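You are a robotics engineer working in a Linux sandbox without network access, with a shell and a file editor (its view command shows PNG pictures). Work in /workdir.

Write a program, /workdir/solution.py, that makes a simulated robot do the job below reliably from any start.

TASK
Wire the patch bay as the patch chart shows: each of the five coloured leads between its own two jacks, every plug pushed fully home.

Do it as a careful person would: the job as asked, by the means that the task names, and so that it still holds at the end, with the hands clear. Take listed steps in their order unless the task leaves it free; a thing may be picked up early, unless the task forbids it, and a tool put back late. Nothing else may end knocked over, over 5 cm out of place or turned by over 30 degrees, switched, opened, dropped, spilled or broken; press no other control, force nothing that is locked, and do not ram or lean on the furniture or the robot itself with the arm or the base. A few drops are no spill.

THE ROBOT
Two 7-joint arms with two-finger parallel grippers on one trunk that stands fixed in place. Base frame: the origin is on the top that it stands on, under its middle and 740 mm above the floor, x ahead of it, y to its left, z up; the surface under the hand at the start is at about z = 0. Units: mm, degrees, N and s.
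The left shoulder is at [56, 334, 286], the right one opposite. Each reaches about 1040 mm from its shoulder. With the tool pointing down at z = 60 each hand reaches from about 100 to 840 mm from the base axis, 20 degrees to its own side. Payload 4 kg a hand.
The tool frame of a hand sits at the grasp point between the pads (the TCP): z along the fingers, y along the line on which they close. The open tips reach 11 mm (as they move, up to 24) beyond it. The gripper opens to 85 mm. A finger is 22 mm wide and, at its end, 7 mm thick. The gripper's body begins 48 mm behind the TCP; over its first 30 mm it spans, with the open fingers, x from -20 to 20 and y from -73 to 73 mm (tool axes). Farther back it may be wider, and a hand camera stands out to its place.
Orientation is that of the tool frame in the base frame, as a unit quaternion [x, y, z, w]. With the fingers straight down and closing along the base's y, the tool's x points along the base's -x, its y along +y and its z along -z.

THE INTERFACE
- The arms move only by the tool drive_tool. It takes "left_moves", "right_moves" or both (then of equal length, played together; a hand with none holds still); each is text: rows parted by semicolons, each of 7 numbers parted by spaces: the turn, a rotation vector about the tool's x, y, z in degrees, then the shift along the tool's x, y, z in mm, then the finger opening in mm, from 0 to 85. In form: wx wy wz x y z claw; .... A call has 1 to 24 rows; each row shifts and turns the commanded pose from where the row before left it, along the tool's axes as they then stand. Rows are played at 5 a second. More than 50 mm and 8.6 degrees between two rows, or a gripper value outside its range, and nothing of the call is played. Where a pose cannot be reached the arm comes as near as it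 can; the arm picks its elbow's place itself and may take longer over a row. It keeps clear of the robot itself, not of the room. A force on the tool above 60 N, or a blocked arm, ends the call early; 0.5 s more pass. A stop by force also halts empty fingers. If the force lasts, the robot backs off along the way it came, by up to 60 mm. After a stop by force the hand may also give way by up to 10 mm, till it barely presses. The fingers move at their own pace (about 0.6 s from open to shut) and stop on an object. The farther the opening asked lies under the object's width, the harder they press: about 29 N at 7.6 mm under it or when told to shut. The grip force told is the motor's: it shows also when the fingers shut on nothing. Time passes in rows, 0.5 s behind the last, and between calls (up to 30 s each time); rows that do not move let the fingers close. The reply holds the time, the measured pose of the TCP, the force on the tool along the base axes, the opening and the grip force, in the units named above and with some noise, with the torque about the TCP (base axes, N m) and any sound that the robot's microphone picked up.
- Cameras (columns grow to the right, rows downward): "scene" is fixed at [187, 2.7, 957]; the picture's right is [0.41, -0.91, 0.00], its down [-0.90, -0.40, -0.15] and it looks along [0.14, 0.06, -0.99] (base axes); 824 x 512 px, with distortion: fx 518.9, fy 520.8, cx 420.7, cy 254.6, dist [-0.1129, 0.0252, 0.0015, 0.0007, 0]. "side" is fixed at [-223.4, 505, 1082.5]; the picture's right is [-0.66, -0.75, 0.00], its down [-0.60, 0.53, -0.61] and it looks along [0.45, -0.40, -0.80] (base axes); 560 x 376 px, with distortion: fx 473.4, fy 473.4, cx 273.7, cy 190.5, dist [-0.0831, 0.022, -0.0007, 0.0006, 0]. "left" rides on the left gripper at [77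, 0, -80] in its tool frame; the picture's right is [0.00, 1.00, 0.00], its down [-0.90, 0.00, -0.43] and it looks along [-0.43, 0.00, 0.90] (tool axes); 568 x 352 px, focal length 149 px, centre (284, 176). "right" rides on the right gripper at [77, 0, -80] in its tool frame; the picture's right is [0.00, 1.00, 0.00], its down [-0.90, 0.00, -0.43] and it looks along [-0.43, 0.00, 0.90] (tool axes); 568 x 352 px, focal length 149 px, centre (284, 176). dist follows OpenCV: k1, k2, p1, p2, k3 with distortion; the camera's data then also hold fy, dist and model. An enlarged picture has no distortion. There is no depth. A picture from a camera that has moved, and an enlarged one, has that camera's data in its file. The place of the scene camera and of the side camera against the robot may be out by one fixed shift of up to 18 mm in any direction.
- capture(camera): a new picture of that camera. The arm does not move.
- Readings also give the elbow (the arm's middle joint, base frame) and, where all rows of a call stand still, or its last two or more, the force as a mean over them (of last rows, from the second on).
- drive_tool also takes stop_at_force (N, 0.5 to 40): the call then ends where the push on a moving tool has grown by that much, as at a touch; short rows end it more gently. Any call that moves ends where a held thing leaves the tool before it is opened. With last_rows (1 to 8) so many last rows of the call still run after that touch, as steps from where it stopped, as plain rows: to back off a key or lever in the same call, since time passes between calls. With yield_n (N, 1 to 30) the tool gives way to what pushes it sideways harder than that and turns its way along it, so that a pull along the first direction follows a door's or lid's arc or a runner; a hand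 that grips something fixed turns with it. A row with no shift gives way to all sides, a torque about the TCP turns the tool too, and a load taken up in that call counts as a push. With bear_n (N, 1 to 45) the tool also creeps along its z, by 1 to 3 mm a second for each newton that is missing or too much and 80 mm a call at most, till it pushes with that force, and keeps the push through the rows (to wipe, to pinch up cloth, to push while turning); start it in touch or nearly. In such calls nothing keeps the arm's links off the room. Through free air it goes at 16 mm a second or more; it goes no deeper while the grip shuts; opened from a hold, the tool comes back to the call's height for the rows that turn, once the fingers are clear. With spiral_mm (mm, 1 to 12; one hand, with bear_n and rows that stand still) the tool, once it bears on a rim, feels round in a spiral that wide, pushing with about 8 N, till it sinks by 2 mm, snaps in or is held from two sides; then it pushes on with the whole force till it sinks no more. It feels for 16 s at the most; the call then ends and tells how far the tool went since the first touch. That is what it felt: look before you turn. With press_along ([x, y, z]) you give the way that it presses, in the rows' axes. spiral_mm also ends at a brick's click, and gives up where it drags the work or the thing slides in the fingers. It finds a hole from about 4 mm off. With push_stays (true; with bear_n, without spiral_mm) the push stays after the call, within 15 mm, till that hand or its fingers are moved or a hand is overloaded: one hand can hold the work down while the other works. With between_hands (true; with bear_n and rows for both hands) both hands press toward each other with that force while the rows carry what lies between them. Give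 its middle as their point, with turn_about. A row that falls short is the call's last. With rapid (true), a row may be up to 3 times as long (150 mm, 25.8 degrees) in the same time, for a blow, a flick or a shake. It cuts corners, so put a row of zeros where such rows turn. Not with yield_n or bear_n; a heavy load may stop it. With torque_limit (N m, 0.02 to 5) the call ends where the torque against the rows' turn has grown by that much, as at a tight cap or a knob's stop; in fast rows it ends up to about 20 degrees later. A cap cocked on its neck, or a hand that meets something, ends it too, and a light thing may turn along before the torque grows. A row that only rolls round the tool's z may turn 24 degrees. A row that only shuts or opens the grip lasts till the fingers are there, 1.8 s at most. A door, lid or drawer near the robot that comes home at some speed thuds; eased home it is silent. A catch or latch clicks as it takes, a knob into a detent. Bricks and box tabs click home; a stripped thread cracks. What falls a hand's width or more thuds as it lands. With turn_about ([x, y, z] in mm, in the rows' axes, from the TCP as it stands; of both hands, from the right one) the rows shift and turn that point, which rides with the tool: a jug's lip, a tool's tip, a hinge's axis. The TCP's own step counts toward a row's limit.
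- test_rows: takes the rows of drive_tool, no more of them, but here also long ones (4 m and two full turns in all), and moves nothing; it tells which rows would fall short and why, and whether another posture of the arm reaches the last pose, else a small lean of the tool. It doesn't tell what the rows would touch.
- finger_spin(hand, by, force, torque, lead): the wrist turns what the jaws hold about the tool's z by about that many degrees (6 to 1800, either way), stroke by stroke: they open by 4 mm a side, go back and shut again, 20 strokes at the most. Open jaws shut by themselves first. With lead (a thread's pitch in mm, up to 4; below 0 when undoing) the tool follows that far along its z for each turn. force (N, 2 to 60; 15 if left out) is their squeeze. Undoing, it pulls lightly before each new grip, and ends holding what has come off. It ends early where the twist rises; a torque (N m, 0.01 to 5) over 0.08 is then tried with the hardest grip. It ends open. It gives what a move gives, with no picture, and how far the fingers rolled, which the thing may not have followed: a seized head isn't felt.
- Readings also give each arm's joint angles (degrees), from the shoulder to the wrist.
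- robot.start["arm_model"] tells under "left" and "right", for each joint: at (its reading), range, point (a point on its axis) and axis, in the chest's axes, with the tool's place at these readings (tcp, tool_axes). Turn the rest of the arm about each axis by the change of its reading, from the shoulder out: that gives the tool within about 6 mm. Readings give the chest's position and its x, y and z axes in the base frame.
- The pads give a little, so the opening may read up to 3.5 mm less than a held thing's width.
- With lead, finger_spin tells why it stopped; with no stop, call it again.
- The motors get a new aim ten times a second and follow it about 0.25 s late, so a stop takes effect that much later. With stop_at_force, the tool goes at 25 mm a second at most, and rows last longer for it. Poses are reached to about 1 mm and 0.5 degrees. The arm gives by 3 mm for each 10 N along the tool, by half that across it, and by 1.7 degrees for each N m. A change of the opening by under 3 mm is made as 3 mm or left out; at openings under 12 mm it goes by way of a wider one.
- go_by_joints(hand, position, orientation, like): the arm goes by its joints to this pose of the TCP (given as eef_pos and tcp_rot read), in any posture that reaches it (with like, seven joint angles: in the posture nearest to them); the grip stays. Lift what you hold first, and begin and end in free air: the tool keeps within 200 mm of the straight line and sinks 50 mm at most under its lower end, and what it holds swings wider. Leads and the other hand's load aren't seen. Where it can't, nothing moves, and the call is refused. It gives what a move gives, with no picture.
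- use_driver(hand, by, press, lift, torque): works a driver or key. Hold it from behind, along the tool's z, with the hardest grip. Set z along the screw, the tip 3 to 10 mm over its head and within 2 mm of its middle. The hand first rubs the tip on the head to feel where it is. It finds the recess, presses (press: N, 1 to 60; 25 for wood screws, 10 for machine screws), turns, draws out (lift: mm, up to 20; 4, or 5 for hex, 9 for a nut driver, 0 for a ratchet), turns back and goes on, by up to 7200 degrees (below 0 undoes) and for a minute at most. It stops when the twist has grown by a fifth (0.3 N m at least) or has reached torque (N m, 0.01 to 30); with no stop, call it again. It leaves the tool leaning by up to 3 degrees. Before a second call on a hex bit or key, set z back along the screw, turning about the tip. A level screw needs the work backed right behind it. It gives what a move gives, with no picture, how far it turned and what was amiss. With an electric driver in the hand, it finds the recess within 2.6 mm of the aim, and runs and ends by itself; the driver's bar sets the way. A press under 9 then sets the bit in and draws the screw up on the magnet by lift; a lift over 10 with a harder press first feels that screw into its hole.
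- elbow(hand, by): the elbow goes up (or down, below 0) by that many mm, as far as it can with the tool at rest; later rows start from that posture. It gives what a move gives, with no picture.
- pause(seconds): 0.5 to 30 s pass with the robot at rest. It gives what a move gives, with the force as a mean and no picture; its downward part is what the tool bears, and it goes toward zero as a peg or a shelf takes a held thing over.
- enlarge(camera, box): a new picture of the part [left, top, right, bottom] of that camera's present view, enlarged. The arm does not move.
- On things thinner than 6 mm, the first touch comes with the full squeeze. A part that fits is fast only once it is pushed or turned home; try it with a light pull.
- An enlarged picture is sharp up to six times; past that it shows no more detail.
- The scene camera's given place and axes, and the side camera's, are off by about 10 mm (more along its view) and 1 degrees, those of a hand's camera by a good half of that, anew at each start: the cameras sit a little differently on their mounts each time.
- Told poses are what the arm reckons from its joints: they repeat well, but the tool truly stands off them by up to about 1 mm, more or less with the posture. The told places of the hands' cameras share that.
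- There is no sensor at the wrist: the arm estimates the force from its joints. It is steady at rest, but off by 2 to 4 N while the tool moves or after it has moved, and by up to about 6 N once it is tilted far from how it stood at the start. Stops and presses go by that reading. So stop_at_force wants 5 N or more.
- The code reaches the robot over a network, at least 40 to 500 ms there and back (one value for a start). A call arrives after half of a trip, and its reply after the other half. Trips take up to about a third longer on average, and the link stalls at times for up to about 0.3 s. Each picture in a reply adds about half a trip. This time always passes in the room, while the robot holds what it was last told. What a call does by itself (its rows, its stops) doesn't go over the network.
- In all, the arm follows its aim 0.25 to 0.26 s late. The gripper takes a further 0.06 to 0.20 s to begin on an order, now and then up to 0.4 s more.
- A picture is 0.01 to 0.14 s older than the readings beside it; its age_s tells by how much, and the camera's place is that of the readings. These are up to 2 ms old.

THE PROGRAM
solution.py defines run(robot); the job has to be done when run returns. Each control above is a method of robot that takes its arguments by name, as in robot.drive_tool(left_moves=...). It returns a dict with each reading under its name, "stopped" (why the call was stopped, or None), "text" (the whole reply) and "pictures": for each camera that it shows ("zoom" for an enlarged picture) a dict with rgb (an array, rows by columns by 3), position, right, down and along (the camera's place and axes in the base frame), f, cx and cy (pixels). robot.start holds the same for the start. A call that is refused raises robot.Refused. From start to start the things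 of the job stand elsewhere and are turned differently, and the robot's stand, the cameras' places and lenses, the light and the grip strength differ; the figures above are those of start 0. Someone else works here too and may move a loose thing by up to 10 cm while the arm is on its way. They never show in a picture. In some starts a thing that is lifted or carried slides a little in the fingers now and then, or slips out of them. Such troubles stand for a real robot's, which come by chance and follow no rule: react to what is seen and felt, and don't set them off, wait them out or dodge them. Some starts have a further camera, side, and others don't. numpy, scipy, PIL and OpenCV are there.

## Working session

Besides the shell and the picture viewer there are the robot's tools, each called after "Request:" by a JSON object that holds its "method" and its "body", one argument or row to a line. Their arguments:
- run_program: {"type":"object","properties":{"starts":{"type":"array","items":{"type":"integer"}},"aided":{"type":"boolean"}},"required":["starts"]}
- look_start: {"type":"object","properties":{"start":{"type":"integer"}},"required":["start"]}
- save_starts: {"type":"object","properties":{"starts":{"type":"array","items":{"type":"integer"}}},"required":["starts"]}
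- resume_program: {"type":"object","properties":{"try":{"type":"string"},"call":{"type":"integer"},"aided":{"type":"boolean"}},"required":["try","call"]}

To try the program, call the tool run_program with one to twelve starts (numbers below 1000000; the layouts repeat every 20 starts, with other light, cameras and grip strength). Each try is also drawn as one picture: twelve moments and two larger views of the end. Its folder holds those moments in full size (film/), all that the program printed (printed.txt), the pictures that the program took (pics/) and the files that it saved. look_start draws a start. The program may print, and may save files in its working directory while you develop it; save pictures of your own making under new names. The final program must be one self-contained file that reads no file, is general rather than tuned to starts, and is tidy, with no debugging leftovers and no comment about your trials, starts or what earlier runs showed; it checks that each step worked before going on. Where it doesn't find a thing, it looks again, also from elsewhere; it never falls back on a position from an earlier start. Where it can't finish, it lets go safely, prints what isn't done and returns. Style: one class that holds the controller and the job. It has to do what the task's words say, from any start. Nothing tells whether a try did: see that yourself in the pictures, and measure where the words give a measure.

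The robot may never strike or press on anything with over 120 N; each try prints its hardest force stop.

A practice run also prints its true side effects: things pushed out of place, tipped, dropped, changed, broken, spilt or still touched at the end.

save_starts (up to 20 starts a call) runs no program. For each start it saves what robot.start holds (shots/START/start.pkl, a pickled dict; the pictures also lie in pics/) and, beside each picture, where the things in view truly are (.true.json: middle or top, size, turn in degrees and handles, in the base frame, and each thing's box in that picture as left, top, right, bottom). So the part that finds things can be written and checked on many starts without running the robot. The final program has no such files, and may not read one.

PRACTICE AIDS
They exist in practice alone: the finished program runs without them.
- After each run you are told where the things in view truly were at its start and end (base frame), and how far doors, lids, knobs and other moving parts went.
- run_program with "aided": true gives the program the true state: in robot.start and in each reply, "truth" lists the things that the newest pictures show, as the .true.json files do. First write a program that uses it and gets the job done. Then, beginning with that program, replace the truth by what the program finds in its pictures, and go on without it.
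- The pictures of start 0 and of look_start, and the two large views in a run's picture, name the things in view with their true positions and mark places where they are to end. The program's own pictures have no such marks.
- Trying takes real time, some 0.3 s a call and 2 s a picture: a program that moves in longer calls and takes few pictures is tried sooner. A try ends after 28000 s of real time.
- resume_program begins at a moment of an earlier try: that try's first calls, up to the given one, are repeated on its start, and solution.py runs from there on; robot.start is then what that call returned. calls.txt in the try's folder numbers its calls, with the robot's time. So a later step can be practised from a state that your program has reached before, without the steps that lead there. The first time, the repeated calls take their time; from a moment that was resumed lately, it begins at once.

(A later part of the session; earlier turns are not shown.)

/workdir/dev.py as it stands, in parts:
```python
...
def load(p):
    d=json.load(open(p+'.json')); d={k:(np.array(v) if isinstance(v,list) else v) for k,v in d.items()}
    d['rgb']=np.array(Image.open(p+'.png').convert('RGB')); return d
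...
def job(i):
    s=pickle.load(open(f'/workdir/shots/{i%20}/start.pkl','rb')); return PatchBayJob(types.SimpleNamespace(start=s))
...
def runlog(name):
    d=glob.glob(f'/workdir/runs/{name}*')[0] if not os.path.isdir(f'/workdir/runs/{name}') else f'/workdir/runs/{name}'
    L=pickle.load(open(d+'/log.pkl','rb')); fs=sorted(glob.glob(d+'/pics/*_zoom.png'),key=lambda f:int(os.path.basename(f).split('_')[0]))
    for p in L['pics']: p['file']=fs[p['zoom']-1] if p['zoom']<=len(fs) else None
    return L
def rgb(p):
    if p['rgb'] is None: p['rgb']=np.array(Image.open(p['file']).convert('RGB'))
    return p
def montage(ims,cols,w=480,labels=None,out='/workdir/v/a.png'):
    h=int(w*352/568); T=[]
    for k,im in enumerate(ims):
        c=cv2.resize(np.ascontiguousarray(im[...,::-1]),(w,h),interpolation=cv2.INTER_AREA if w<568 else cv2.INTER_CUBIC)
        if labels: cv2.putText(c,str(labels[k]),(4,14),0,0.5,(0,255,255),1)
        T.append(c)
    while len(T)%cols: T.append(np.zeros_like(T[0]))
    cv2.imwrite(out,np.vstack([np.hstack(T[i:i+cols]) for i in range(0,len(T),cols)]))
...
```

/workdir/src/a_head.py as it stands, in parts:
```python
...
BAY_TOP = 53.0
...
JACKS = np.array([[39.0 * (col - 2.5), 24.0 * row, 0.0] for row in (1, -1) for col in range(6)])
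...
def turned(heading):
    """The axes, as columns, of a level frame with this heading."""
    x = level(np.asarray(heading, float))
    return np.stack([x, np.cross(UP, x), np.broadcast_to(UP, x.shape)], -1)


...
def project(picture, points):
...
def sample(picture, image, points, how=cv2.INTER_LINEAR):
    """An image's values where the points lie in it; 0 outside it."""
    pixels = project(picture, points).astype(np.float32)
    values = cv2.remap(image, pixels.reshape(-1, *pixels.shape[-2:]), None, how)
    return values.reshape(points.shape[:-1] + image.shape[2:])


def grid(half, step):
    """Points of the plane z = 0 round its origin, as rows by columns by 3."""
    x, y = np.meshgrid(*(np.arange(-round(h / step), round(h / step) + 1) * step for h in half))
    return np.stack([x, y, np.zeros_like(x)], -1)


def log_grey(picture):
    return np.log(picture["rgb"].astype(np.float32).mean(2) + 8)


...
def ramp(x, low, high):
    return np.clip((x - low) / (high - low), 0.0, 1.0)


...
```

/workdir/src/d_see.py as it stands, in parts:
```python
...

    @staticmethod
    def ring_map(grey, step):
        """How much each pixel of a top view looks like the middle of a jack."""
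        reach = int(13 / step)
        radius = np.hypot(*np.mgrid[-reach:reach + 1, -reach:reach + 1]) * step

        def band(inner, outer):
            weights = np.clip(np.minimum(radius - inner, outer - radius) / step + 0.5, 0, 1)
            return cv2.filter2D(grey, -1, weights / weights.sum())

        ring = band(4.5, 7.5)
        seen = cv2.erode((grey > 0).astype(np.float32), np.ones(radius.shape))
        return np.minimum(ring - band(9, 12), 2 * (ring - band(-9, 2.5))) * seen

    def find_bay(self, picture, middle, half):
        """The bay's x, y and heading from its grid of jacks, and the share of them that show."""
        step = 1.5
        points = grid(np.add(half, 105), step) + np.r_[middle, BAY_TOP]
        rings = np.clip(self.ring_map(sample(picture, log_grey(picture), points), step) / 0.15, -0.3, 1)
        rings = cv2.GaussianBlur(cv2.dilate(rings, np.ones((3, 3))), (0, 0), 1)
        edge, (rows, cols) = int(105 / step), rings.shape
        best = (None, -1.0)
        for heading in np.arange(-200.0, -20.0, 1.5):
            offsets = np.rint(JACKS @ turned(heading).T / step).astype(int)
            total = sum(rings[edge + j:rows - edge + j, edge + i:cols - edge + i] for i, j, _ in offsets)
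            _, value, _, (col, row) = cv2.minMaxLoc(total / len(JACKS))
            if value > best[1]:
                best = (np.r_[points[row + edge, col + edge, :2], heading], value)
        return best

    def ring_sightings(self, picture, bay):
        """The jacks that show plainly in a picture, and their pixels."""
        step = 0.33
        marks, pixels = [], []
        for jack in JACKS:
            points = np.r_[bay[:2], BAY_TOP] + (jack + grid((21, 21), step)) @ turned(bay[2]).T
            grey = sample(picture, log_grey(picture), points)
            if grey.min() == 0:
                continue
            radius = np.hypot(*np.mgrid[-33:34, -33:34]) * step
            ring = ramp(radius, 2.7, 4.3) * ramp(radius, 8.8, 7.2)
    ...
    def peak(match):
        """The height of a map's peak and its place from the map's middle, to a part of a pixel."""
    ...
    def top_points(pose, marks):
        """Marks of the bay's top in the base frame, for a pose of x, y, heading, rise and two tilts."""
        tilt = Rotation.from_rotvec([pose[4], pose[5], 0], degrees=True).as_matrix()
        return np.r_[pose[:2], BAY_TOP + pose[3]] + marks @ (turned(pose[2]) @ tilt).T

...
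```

```bash
cd /workdir && head -c 9000 runs/010_start3/printed.txt; ls runs/010_start3/film
```

```text
[9 t23 r19] calib right True [2.08, 2.42, -5.62, 0.84, 0.13, -0.47] [237.9  42.4 -82.7]
[16 t34 r31] survey right [224.  -38.7] True g[51,169,7,-18,0] g[38,131,7,-19,0] b[261,-125,8,-108,7] b[223,-114,7,-107,0] w[-4,-24,74,-8,52] y[218,-9,7,-100,0] y[179,-3,7,-99,0]
[22 t47 r40] survey right [-224.1  -41.5] True g[52,168,7,-18,0] g[40,130,7,-19,0] b[263,-125,8,-108,7] b[225,-115,7,-107,0] w[-216,-2,7,-90,0] w[-176,-3,8,-90,-7] r[-289,53,7,-91,0] r[-249,52,7,-91,0] y[220,-10,7,-100,0] y[181,-4,7,-99,0]
[22 t47 r40] PLACE green
[33 t87 r72] calib left True [10.98, 6.95, 4.37, -0.01, -0.26, -0.2] [239.6  43.  -82.6]
[33 t87 r74]  take left jack 3 cost 2.2 hold [-3.2 22.8 45. ] roll 0.0 head -101>-98  
[43 t106 r84]   got [-2.5 22.1 45. ] 14.0 
[46 t111 r91]   hold [-5.9 27.4 47. ] 0.8775291 centre [ 1.4  0.  34.2] true centre [ 6.6  0.9 30.3] tilt 13 slant -46 F [0.0, 0.0, 1.4]
[47 t111 r92]   lined up [238.8  42.6 -83. ] (0.7216691374778748, 0.8730646967887878, array([-0.1,  0.4,  0. ]))
[56 t123 r103]   enter MISSED [-1.1, -2.4, 1.1]
[58 t125 r106]   hold [-7.  28.4 42.6] 0.932186 centre [-0.2  0.  35.8] true centre [ 5.9  0.3 30. ] tilt 15 slant -45 F [-1.0, -1.8, 1.5]
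[59 t125 r107]   lined up [238.8  42.7 -82.9] (0.7988483905792236, 0.8782451152801514, array([-0. ,  0.4,  0. ]))
[74 t145 r126]   enter MISSED [-0.4, -1.4, 2.2]
[76 t147 r130]   hold [-5.2 26.3 69.1] 1.0116317 centre [ 4.1  0.  29.8] true centre [ 5.8 -0.5 30. ] tilt 16 slant -45 F [-1.2, -1.9, 2.5]
[77 t147 r131]   lined up [238.6  42.7 -82.8] (0.7982292175292969, 0.8796641826629639, array([-0.1,  0.3,  0. ]))
[95 t171 r154]   enter MISSED [-0.5, -1.6, 1.2]
[96 t173 r156]   LAY DOWN
[105 t189 r172] survey left [28.8 20.8] True g[83,169,7,-27,0] g[69,117,7,-29,0] b[262,-128,8,-108,7] b[223,-117,7,-107,0] w[-176,-2,8,-87,7] w[-216,-1,7,-91,0] r[-289,54,7,-91,0] r[-249,53,7,-91,0] y[219,-13,7,-100,0] y[181,-6,7,-99,0]
[105 t189 r172] PLACE green
[105 t189 r173]  take left jack 3 cost 1.2 hold [-3.2 22.8 45. ] roll 0.0 head -109>-113  
[113 t204 r182]   got [-2.5 22.1 45. ] 13.5 
[116 t208 r189]   hold [-5.3 26.4 40.8] 1.0734227 centre [ 1.2  0.  34. ] true centre [ 5.6  0.3 30.1] tilt 11 slant -45 F [-1.2, -2.6, 2.7]
[117 t208 r190]   lined up [238.7  42.6 -82.9] (0.7083190083503723, 0.8662211298942566, array([-0.2,  0.3,  0. ]))
[126 t221 r206]   enter MISSED [-0.8, -1.1, 1.2]
[128 t223 r209]   hold [-6.1 26.6 43.6] 1.0793691 centre [ 0.8  0.  33.8] true centre [ 5.2  0.1 30.5] tilt 11 slant -45 F [-0.6, -1.3, 2.8]
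[129 t223 r210]   lined up [238.5  42.9 -82.8] (0.7679397463798523, 0.8708797097206116, array([0. , 0.3, 0. ]))
[144 t243 r234]   enter MISSED [-0.7, -2.4, 2.4]
[146 t245 r238]   hold [-5.5 25.7 41.3] 1.0799655 centre [ 1.1  0.  33.2] true centre [ 5.   0.6 30. ] tilt 11 slant -45 F [0.6, -1.1, 2.9]
[147 t245 r239]   lined up [238.5  42.8 -82.8] (0.7857613563537598, 0.8691628575325012, array([-0. ,  0.2,  0. ]))
[164 t269 r273]   enter [-8.  0.] [-0.5, -2.5, 4.6]
[167 t272 r278]   push False [ 0.  22.7 11.8] [0.5, -1.1, 7.8]
[168 t274 r283]   LAY DOWN
[177 t290 r313] survey left [27.  17.9] True g[-45,152,7,-39,0] g[-43,124,7,-13,0] b[262,-128,8,-108,7] b[224,-117,7,-107,0] w[-174,-2,12,-88,8] w[-216,-1,7,-91,0] r[-289,54,7,-91,0] r[-249,53,7,-91,0] y[219,-12,7,-100,0] y[181,-5,7,-99,0]
[177 t290 r313] PLACE green
[177 t290 r315]  take left jack 3 cost 2.1 hold [-3.2 22.8 45. ] roll 0.0 head -122>-128  
[185 t307 r328]   got [-2.5 22.1 45. ] 13.5 
[188 t312 r339]   hold [-4.1 22.3 48.2] 1.0871725 centre [ 3.4  0.  28.9] true centre [ 5.   0.2 29.2] tilt 6 slant -45 F [-0.8, -1.1, 2.3]
[189 t312 r341]   lined up [238.5  43.  -82.8] (0.709129810333252, 0.8606552481651306, array([-0.1,  0.3,  0. ]))
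[197 t323 r360]   enter [-3. -0.] [-2.0, -0.5, 1.9]
[200 t327 r366]   push False [ 0.  19.6 12.5] [-1.6, -1.8, 8.4]
[202 t329 r370]   hold [-1.9 21.4 55.8] 1.0861655 centre [ 6.3  0.  27. ] true centre [ 5.3 -0.  28.7] tilt 6 slant -45 F [-0.6, -2.5, 0.4]
[203 t329 r372]   lined up [238.5  43.  -82.8] (0.7856919169425964, 0.8634507060050964, array([0. , 0.2, 0. ]))
[217 t348 r399]   enter [-5.5 -0. ] [-2.9, -3.8, 4.8]
[220 t352 r404]   push False [ 0.  20.8 12.6] [-2.4, -3.5, 8.4]
[222 t354 r408]   hold [-4.  21.4 49.5] 1.0521473 centre [ 3.6  0.  27.9] true centre [ 5.8 -0.2 27.5] tilt 9 slant -45 F [-1.1, -2.6, 2.0]
[223 t354 r409]   lined up [238.5  42.9 -82.7] (0.7835967540740967, 0.8703226447105408, array([0. , 0.2, 0. ]))
[240 t377 r447]   enter [-8. -0.] [-4.0, -2.9, 6.4]
[243 t381 r452]   push False [ 0.  21.3 14. ] [-2.0, 0.9, 9.9]
[244 t383 r456]   LAY DOWN
[253 t400 r476] survey left [26.  17.2] True g[122,121,8,-57,-6] g[87,96,7,-37,0] b[262,-128,8,-108,7] b[224,-117,7,-107,0] w[-216,-2,7,-90,0] w[-176,-3,7,-87,0] r[-289,54,7,-91,0] r[-249,53,7,-91,0] y[177,2,15,-120,32] y[220,-12,7,-100,0]
[253 t400 r476] PLACE green
[253 t400 r477]  take left jack 3 cost 1.6 hold [-0.8 22.1 55. ] roll 0.0 head -139>-143  
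[261 t413 r485]   got [-1.2 22.4 55. ] 14.0 
[264 t419 r494]   hold [-3.9 28.1 63.8] 1.0243502 centre [ 5.1  0.  32.5] true centre [ 6.9  0.3 30.2] tilt 15 slant -55 F [-2.0, -1.2, 2.6]
[265 t419 r496]   lined up [238.5  43.  -82.7] (0.5850904583930969, 0.8283661603927612, array([-0.1,  0.1,  0. ]))
[274 t432 r513]   enter MISSED [-0.4, -2.8, 1.5]
[276 t434 r518]   hold [-3.3 26.7 71.3] 1.0490663 centre [ 6.2  0.  29.9] true centre [ 7.   0.4 30.1] tilt 15 slant -55 F [-1.4, -1.6, 1.9]
[277 t434 r519]   lined up [238.5  42.9 -82.7] (0.6197229623794556, 0.8252187371253967, array([-0. ,  0.1,  0. ]))
[292 t454 r545]   enter MISSED [-0.6, -2.7, 4.4]
[294 t456 r549]   hold [-2.9 26.3 66.8] 1.0598238 centre [ 6.2  0.  30.3] true centre [ 7.  -0.4 30.5] tilt 15 slant -55 F [-1.6, -1.1, 2.6]
[295 t456 r550]   lined up [238.4  43.  -82.7] (0.6041311621665955, 0.8297227621078491, array([-0. ,  0.1,  0. ]))
[313 t480 r580]   enter MISSED [0.0, -1.4, 2.2]
[314 t482 r583]   LAY DOWN
[325 t502 r610] survey left [25.2 14.2] True g[-23,135,7,-166,0] g[71,109,7,-54,0] b[224,-115,9,-112,8] b[263,-126,8,-111,7] w[-216,-2,7,-90,0] w[-176,-2,7,-87,0] r[-289,54,7,-91,0] r[-249,53,7,-91,0] y[180,-4,8,-103,6] y[218,-11,10,-102,4]
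[325 t502 r610] PLACE green
[325 t502 r611]  take left jack 3 cost 2.0 hold [-1.7 22.7 55. ] roll 0.0 head -137>-143  
[333 t516 r622]   got [-1.7 22.7 55. ] 14.0 
[336 t522 r631]   hold [-3.6 25.6 46.3] 1.0306343 centre [ 3.7  0.  32.5] true centre [ 7.2  0.  29.1] tilt 1 slant -55 F [-1.1, -2.7, 3.3]
[337 t522 r632]   lined up [238.7  43.3 -82.6] (0.6185096502304077, 0.8262578248977661, array([-0.1,  0. ,  0. ]))
[339 t527 r637]   enter [0. 0.] [-1.7, -1.7, 3.1]
[341 t530 r641]   push True [ 1.   0.2 21.2] [-1.6, -4.9, 11.3]
[348 t541 r656] survey left [-15.  111.3] True g[-42,78,32,30,-17] b[223,-116,9,-112,8] b[262,-127,8,-111,7] w[-216,-3,7,-93,0] w[-175,-3,9,-97,-11] r[-249,53,7,-92,0] r[-287,54,9,-98,-8] y[179,-5,8,-103,6] y[217,-12,10,-102,4]
[348 t541 r656] PLACE green
[348 t541 r659] PLACE green
[353 t554 r671] survey left [0.4 0.6] True g[-41,78,32,35,-47] b[223,-115,9,-112,8] b[262,-126,8,-111,7] w[-216,-2,7,-90,0] w[-177,-3,7,-90,0] r[-249,53,7,-90,0] r[-289,54,7,-89,0] y[217,-10,11,-103,2] y[177,-2,15,-108,22]
[353 t554 r672]  take left jack 8 cost 2.7 hold [-2.5 22.1 45. ] roll -60.0 head 4>37  
[358 t566 r684]   TAKE FAILED None 23.7 [array([313.2,  94.8,  30.3, 302.9, -34.7])]
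[358 t566 r684] PLACE green
[358 t566 r686] PLACE blue
[359 t577 r702]  take right jack 2 cost 3.7 hold [-2.5 22.1 45. ] roll 0.0 head 166>172 swing 
[369 t597 r725]   got [-2.5 22.1 45. ] 14.0 
[372 t603 r741]   hold [-2.  23.5 53.8] 0.747745 centre [ 6.1  0.  29.4] true centre [ 5.6 -0.1 30.5] tilt 14 slant -45 F [0.1, -3.2, 1.0]
[373 t603 r742]   lined up [235.9  42.4 -82.8] (0.5728331208229065, 0.8200423121452332, array([-0.2, -0. ,  0. ]))
[382 t616 r776]   enter MISSED [-0.8, -3.4, 0.5]
[384 t618 r784]   hold [-5.7 27.7 51.2] 0.96257275 centre [ 2.1  0.  34. ] true centre [ 5.3 -0.2 28.9] tilt 20 slant -45 F [0.5, -2.4, 0.2]
[385 t618 r785]   lined up [235.7  43.  -82.7] (0.6126137375831604, 0.8094245195388794, array([-0.2, -0.1,  0. ]))
[399 t638 r836]   enter [-5.5 -0. ] [1.4, -3.7, 7.1]
[402 t643 r847]   push False [ 0.  14.   5.8] [0.0, -4.1, 3.6]
[404 t645 r855]   hold [-4.7 29.5 52. ] 0.44317064 centre [ 3.2  0.  35.7] true centre [ 6.6  0.1 22.1] tilt 45 slant -46 F [1.4, -3.9, -0.2]
[404 t645 r855]   LINE UP FAILED [235.7  43.  -82.7] (0.6126137375831604, 0.8094245195388794, array([-0.2, -0.1,  0. ]))
[404 t645 r855]   LAY DOWN
    !! call 409 heard: thud
[414 t667 r898] survey left [-20.5  15.6] True b[177,-156,9,-45,-11] w[-216,-1,7,-88,0] w[-174,-2,13,-88,8] r[-248,53,7,-90,0] r[-288,53,7,-89,0] y[217,-10,11,-103,2] y[177,-3,15,-108,22]
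[414 t667 r898] PLACE blue
[414 t667 r906] PLACE blue
[419 t682 r919] survey left [-0.4  0.3] True g[-22,88,25,47,-32] b[175,-156,10,-46,-14] w[-177,-1,7,-89,0] w[-89,-23,77,147,-63] r[-249,53,7,-90,0] r[00_0s.png
01_72s.png
02_117s.png
03_184s.png
04_259s.png
05_397s.png
06_551s.png
07_827s.png
08_971s.png
09_1194s.png
10_1401s.png
11_1667s.png
```

View /workdir/start0/pics/000_scene.png

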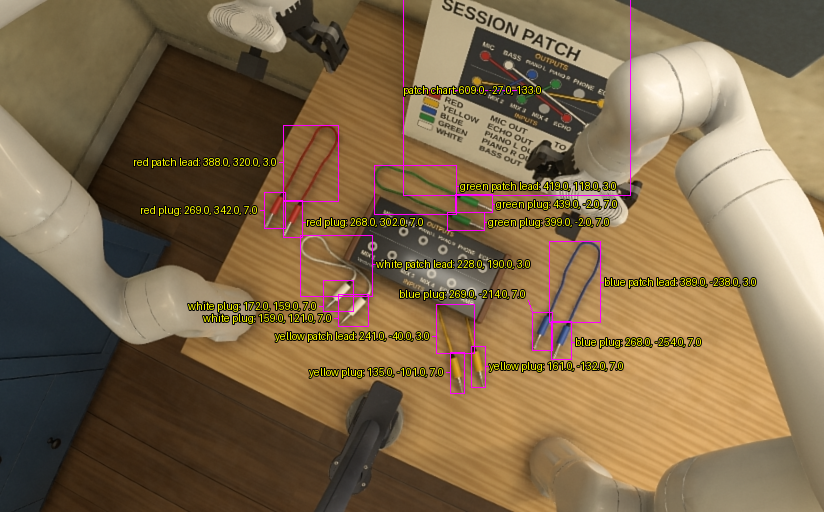

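```bash
cd /workdir && head -20 runs/010_start0/printed.txt; cat > t_c2.py <<'E'
from dev import *
L=runlog('010_start0'); J=job(0)
ims=[]
for p in L['pics']:
    if p['hand']=='left' and p['cast'] is None and len(ims)<8:
        rgb(p); J.bay=p['bay']
        bay,share=J.find_bay(p,J.bay[:2],(130,130))
        m,px=J.ring_sightings(p,bay)
        print(p['call'],bay,share,len(m))
        im=p['rgb'].copy()
        for q in project(p,J.top_points(np.r_[bay,0,0,0],JACKS)): cv2.circle(im,(int(q[0]),int(q[1])),3,(255,0,255),-1)
        ims.append(im)
montage(ims,4)
E
python t_c2.py
```

```text
[14 t35 r28] calib right True [-2.51, -2.31, -2.65, -0.19, -0.32, 0.33] [301.9  33.8 -91.1]
[21 t44 r41] survey right [225.1 -41.8] True g[26,97,12,4,-7] g[30,133,19,33,-45] b[248,-18,7,-91,0] b[288,-19,7,-92,0] w[69,20,74,-24,58] w[34,20,76,-20,53] y[163,-128,13,-55,-9] y[132,-155,12,-55,-9]
[26 t55 r50] survey right [-224.3  -39.1] True g[27,100,12,4,-7] g[31,136,19,33,-45] b[-114,241,76,39,-31] b[249,-15,7,-91,0] w[-119,-122,7,-109,0] w[-82,-133,10,-109,5] r[-307,-27,7,-92,0] r[-267,-27,12,-89,10] y[164,-124,13,-55,-9] y[133,-151,12,-55,-9]
[26 t55 r50] PLACE green
[26 t55 r52]  take right jack 3 cost 1.2 hold [-2.5 22.1 45. ] roll 0.0 head -58>-61  
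[32 t69 r60]   TAKE FAILED None 23.6 [array([400.1,   8.2,   7. , 270.6,   0. ]), array([440.1,   8.2,   7. , 269.7,   0. ])]
[32 t69 r60] PLACE green
[50 t124 r103] calib left False 0 [302.1  36.  -92. ]
[50 t124 r105]  take left jack None cost 1.8 hold [-0.  17.5 90. ] roll 0.0 head -90>-120  [415.1 -91.8   7.  239.7   0. ]
Traceback (most recent call last):
  File "solution.py", line 1357, in run
    J.run()
    ~~~~~^^
  File "solution.py", line 1290, in run
    self.place_one(colour)
    ~~~~~~~~~~~~~~^^^^^^^^
  File "solution.py", line 1332, in place_one
    self.say("PLACE", colour); super().place_one(colour)
                               ~~~~~~~~~~~~~~~~~^^^^^^^^
  File "solution.py", line 1231, in place_one
35 [303.58  34.48 -90.5 ] 0.7713143825531006 12
38 [290.08  31.48 -92.  ] 0.7986292243003845 6
41 [299.08  35.98 -90.5 ] 0.8311310410499573 12
43 [285.58  35.98 -92.  ] 0.8882226943969727 4
45 [285.58  32.98 -92.  ] 0.7957742214202881 5
48 [312.58  29.98 -92.  ] 0.8206790089607239 3
50 [302.08  35.98 -92.  ] 0.7952425479888916 12
54 [401.08  56.98 -98.  ] 0.1425057202577591 0
```

View /workdir/v/a.png

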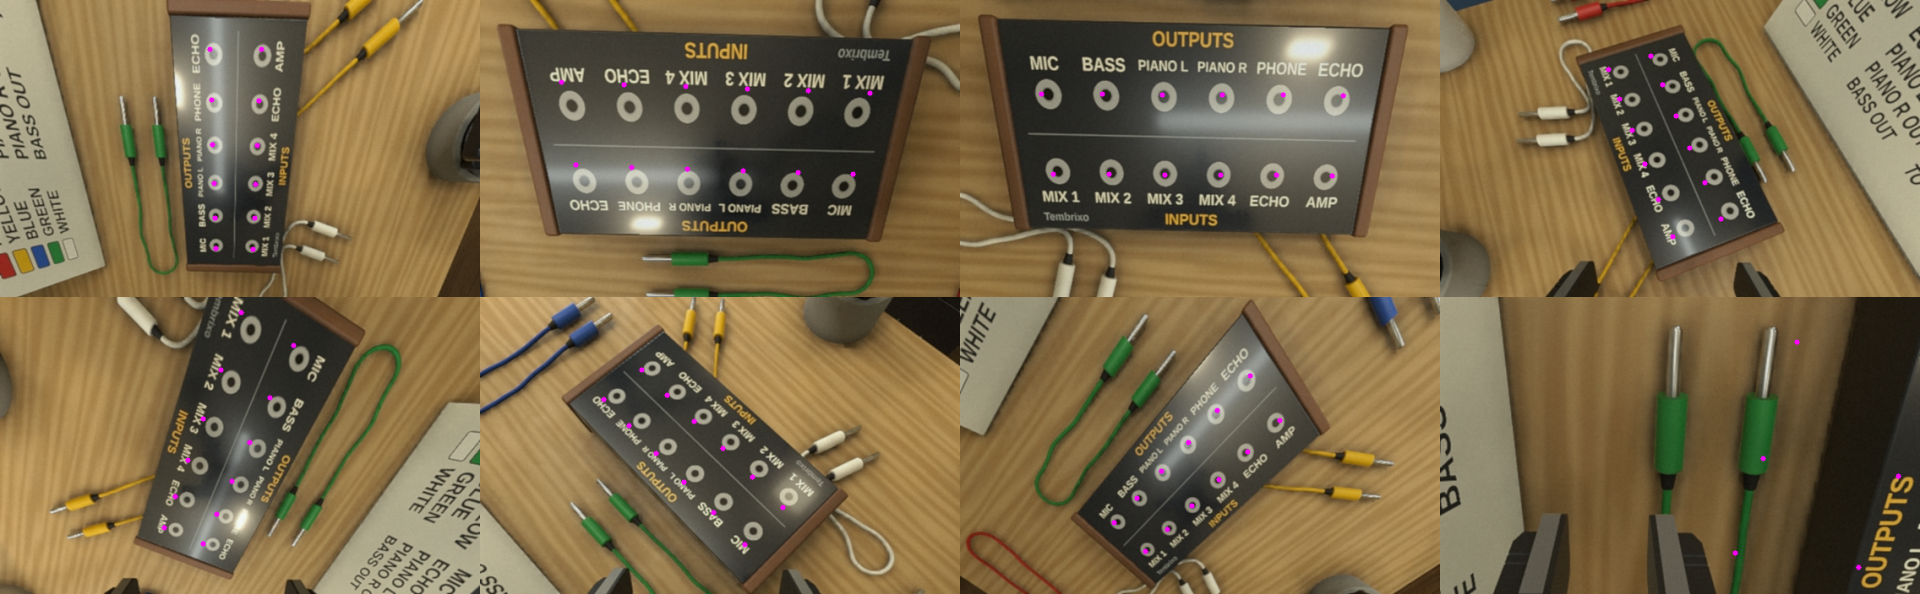

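```bash
cd /workdir && python - <<'E'
import re
s=open('src/d_see.py').read()
a=s.index('    @staticmethod\n    def ring_map'); b=s.index('    @staticmethod\n    def peak')
new='''    @staticmethod
    def ring_map(grey, step):
        """How much each pixel of a top view looks like the middle of a jack, from -1 to 1."""
        reach = int(11 / step)
        radius = np.hypot(*np.mgrid[-reach:reach + 1, -reach:reach + 1]) * step
        ring = (ramp(radius, 2.7, 4.3) * ramp(radius, 8.8, 7.2)).astype(np.float32)
        seen = cv2.erode((grey > 0).astype(np.float32), np.ones(radius.shape))
        return np.pad(cv2.matchTemplate(grey, ring, cv2.TM_CCOEFF_NORMED), reach) * seen

    def find_bay(self, picture, middle, half):
        """The bay's x, y and heading from its grid of jacks, the share of them that show, and the grid's scale."""
        step = 1.5
        points = grid(np.add(half, 114), step) + np.r_[middle, BAY_TOP]
        rings = ramp(self.ring_map(sample(picture, log_grey(picture), points), step), 0.35, 0.75)
        rings = cv2.GaussianBlur(cv2.dilate(rings, np.ones((3, 3))), (0, 0), 0.7)
        edge, (rows, cols) = int(114 / step), rings.shape
        best = (None, -1.0, 1.0)
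        for heading in np.arange(-200.0, -20.0, 1.5):
            for scale in (0.92, 0.96, 1.0, 1.04, 1.08):
                offsets = np.rint(scale * JACKS @ turned(heading).T / step).astype(int)
                total = sum(rings[edge + j:rows - edge + j, edge + i:cols - edge + i] for i, j, _ in offsets)
                _, share, _, (col, row) = cv2.minMaxLoc(total / len(JACKS))
                if share > best[1]:
                    best = (np.r_[points[row + edge, col + edge, :2], heading], share, scale)
        return best

    def ring_sightings(self, picture, bay, scale):
        """The jacks that show plainly in a picture, and their pixels."""
        step, axes = 0.33, turned(bay[2])
        marks, pixels = [], []
        for jack in JACKS:
            middle = np.r_[bay[:2], BAY_TOP] + scale * axes @ jack
            grey = sample(picture, log_grey(picture), middle + scale * grid((19, 19), step) @ axes.T)
            quality, offset = self.peak(self.ring_map(grey, step))
            if quality > 0.7 and grey.min() > 0:
                marks.append(jack)
                pixels.append(project(picture, middle + scale * axes @ np.r_[offset * step, 0]))
        return np.reshape(marks, (-1, 3)), np.reshape(pixels, (-1, 2))

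'''
open('src/d_see.py','w').write(s[:a]+new+s[b:])
E
cat > t_c2.py <<'E'
from dev import *
B=pickle.load(open('bays.pkl','rb'))
for name in ['010_start0','010_start3']:
  L=runlog(name); J=job(int(name[-1]))
  for p in L['pics']:
    if p['cast'] is None and p['call']<52 and p['file']:
        rgb(p); J.bay=p['bay']; t0=time.time()
        bay,share,sc=J.find_bay(p,J.bay[:2],(130,130))
        m,px=J.ring_sightings(p,bay,sc)
        print(p['call'],p['hand'],bay,round(share,2),sc,len(m),round(time.time()-t0,2))
for i in range(20):
    J=job(i); t0=time.time()
    print(i,B[i],' | '.join(f"{k} {np.round(b-B[i]).astype(int)} {s:.2f} {sc}" for k,p in J.robot.start['pictures'].items() for b,s,sc in [J.find_bay(p,(380,170),(260,440))]),round(time.time()-t0,1))
E
python t_c2.py
```

```text
4 right [305.    35.75 -90.5 ] 0.99 1.0 12 0.46
6 right [303.5   29.75 -90.5 ] 0.91 1.0 11 0.45
8 right [297.5   31.25 -90.5 ] 0.99 1.0 12 0.46
10 right [299.    37.25 -90.5 ] 0.89 1.0 11 0.45
12 right [300.5   29.75 -90.5 ] 0.93 1.0 11 0.45
14 right [297.5   34.25 -90.5 ] 0.91 1.0 11 0.46
35 left [303.58  34.48 -92.  ] 0.99 0.96 12 0.45
38 left [300.58  29.98 -92.  ] 0.96 0.96 12 0.45
41 left [299.08  35.98 -92.  ] 0.98 0.96 12 0.45
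43 left [296.08  34.48 -90.5 ] 0.97 0.96 12 0.46
45 left [296.08  31.48 -92.  ] 0.97 0.96 11 0.45
48 left [300.58  31.48 -92.  ] 0.98 0.96 12 0.45
50 left [302.08  35.98 -92.  ] 0.99 0.96 12 0.46
3 right [241.25  38.   -83.  ] 0.96 0.96 12 0.45
5 right [235.25  39.5  -83.  ] 0.89 0.96 10 0.45
7 right [233.75  45.5  -83.  ] 0.97 0.96 12 0.46
9 right [238.25  47.   -83.  ] 0.97 0.96 12 0.45
25 left [242.86  31.19 -83.  ] 0.98 1.0 12 0.46
28 left [227.86  40.19 -83.  ] 0.87 1.0 10 0.46
31 left [251.86  44.69 -83.  ] 0.97 1.0 11 0.46
33 left [236.86  55.19 -83.  ] 0.95 1.0 10 0.46
0 [302.    43.25 -90.5 ] scene [12  4  0] 0.98 1.0 | right [ 2 -8  0] 0.99 1.0 | left [-2 -2 -2] 0.99 0.96 | side [-20   7   0] 0.99 1.0 6.0
1 [ 383.    257.   -130.25] scene [-14   9   1] 0.99 1.0 | right [-9 -2  1] 0.99 1.0 | left [-10  -3  -1] 0.99 1.0 | side [ 9  2 -1] 0.99 1.0 5.2
2 [ 373.  272. -134.] scene [ -4 -12   0] 0.96 0.96 | right [ 1 -3  0] 0.98 1.0 | left [-5 -8  0] 0.96 1.0 | side [  1 -22   2] 0.98 1.0 2.6
3 [230.75  35.   -83.  ] scene [-1  4  0] 0.97 1.0 | right [17  2  0] 0.99 0.96 | left [ 1 -2  0] 1.00 1.0 | side [ -4 -12   0] 0.99 0.96 2.9
4 [249.5   51.5  -98.75] scene [ 3 -2 -1] 0.96 1.0 | right [-4  2  1] 0.98 1.0 | left [3 2 1] 0.99 0.96 | side [-3 -6  1] 0.82 1.0 2.6
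5 [ 415.  342. -132.] scene [-6  6  1] 0.99 1.0 | right [0 2 0] 0.98 1.0 | left [-5 -2  1] 0.90 1.0 | side [2 0 0] 0.80 1.0 3.3
6 [311.    39.5  -88.25] scene [ -8 -30  -1] 0.98 1.0 | right [14  2 -1] 1.00 1.0 | left [-6 -2  1] 0.98 1.0 | side [ 6  9 -1] 0.98 1.04 3.2
7 [ 383.75  230.75 -140.  ] scene [-5  4  0] 0.99 1.0 | right [ 7 -5  0] 0.99 1.0 | left [ 5 -4  0] 0.98 0.96 | side [-11  16   2] 0.97 1.0 2.9
8 [ 376.25  244.25 -139.25] scene [-8 14 -1] 0.97 1.0 | right [ 5 -2 -1] 0.97 0.96 | left [ 1  2 -1] 0.99 1.0 | side [ -1 -13   1] 0.97 1.04 5.8
9 [245.   33.5 -90.5] scene [-9 -2  0] 0.98 1.0 | right [ 2 -4  0] 0.50 1.0 | left [2 3 0] 0.98 1.0 | side [-2  2  0] 1.00 1.0 5.9
10 [312.  38. -86.] scene [-19  10   0] 0.99 1.0 | right [-12   0   0] 0.97 1.0 | left [ -7 -21   0] 0.97 1.04 | side [-16  22  -2] 0.99 1.0 5.4
11 [ 406.25  344.75 -136.25] scene [1 8 1] 0.99 1.0 | right [1 1 1] 0.99 1.0 | left [-1 -1 -1] 0.99 1.0 | side [-11  -4   1] 0.77 1.0 2.8
12 [265.25  38.75 -87.5 ] scene [ 2 31  0] 0.99 1.0 | right [-2  2  0] 0.99 1.0 | left [ 7 -2  0] 0.99 0.96 | side [-7 -8  0] 0.99 0.96 5.8
13 [ 383.  243. -131.] scene [-4  5  0] 0.98 1.04 | right [ 0 -8  0] 0.99 1.0 | left [6 2 0] 0.99 1.0 | side [ -4 -19   0] 0.89 1.0 6.1
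14 [238.25  45.5  -83.75] scene [-2  2  2] 0.98 1.0 | right [-2 -8  2] 0.57 1.0 | left [ -1 -12   1] 0.80 1.04 | side [-8 -2  1] 0.99 1.0 5.9
15 [ 357.5   275.75 -125.  ] scene [12 -1  0] 0.99 1.0 | right [-2  1  2] 0.98 1.0 | left [0 4 0] 0.96 1.0 | side [ 0 -1  0] 0.59 1.0 5.9
16 [269.   32.  -87.5] scene [-2 -6  0] 0.99 1.0 | right [2 8 0] 0.58 1.0 | left [0 6 0] 0.99 1.0 | side [ 2 -6  0] 0.99 1.0 3.7
17 [268.25  99.5  -87.5 ] scene [ 5  2 -2] 0.96 1.04 | right [ 40 -10  -2] 0.50 1.04 | left [-7 -2  0] 0.99 0.96 | side [-5  4 -2] 0.97 1.04 5.8
18 [ 270.5    47.75 -105.5 ] scene [14 17  0] 0.98 1.0 | right [-9 -7  2] 0.66 1.0 | left [-14  -2   2] 0.99 1.0 | side [9 2 2] 0.99 1.0 5.9
19 [269.75  38.75 -90.5 ] scene [22 -2  0] 0.95 1.0 | right [-8  2  0] 0.99 1.0 | left [-1  2  0] 0.99 1.0 | side [  2 -19   0] 1.00 1.0 5.9
```

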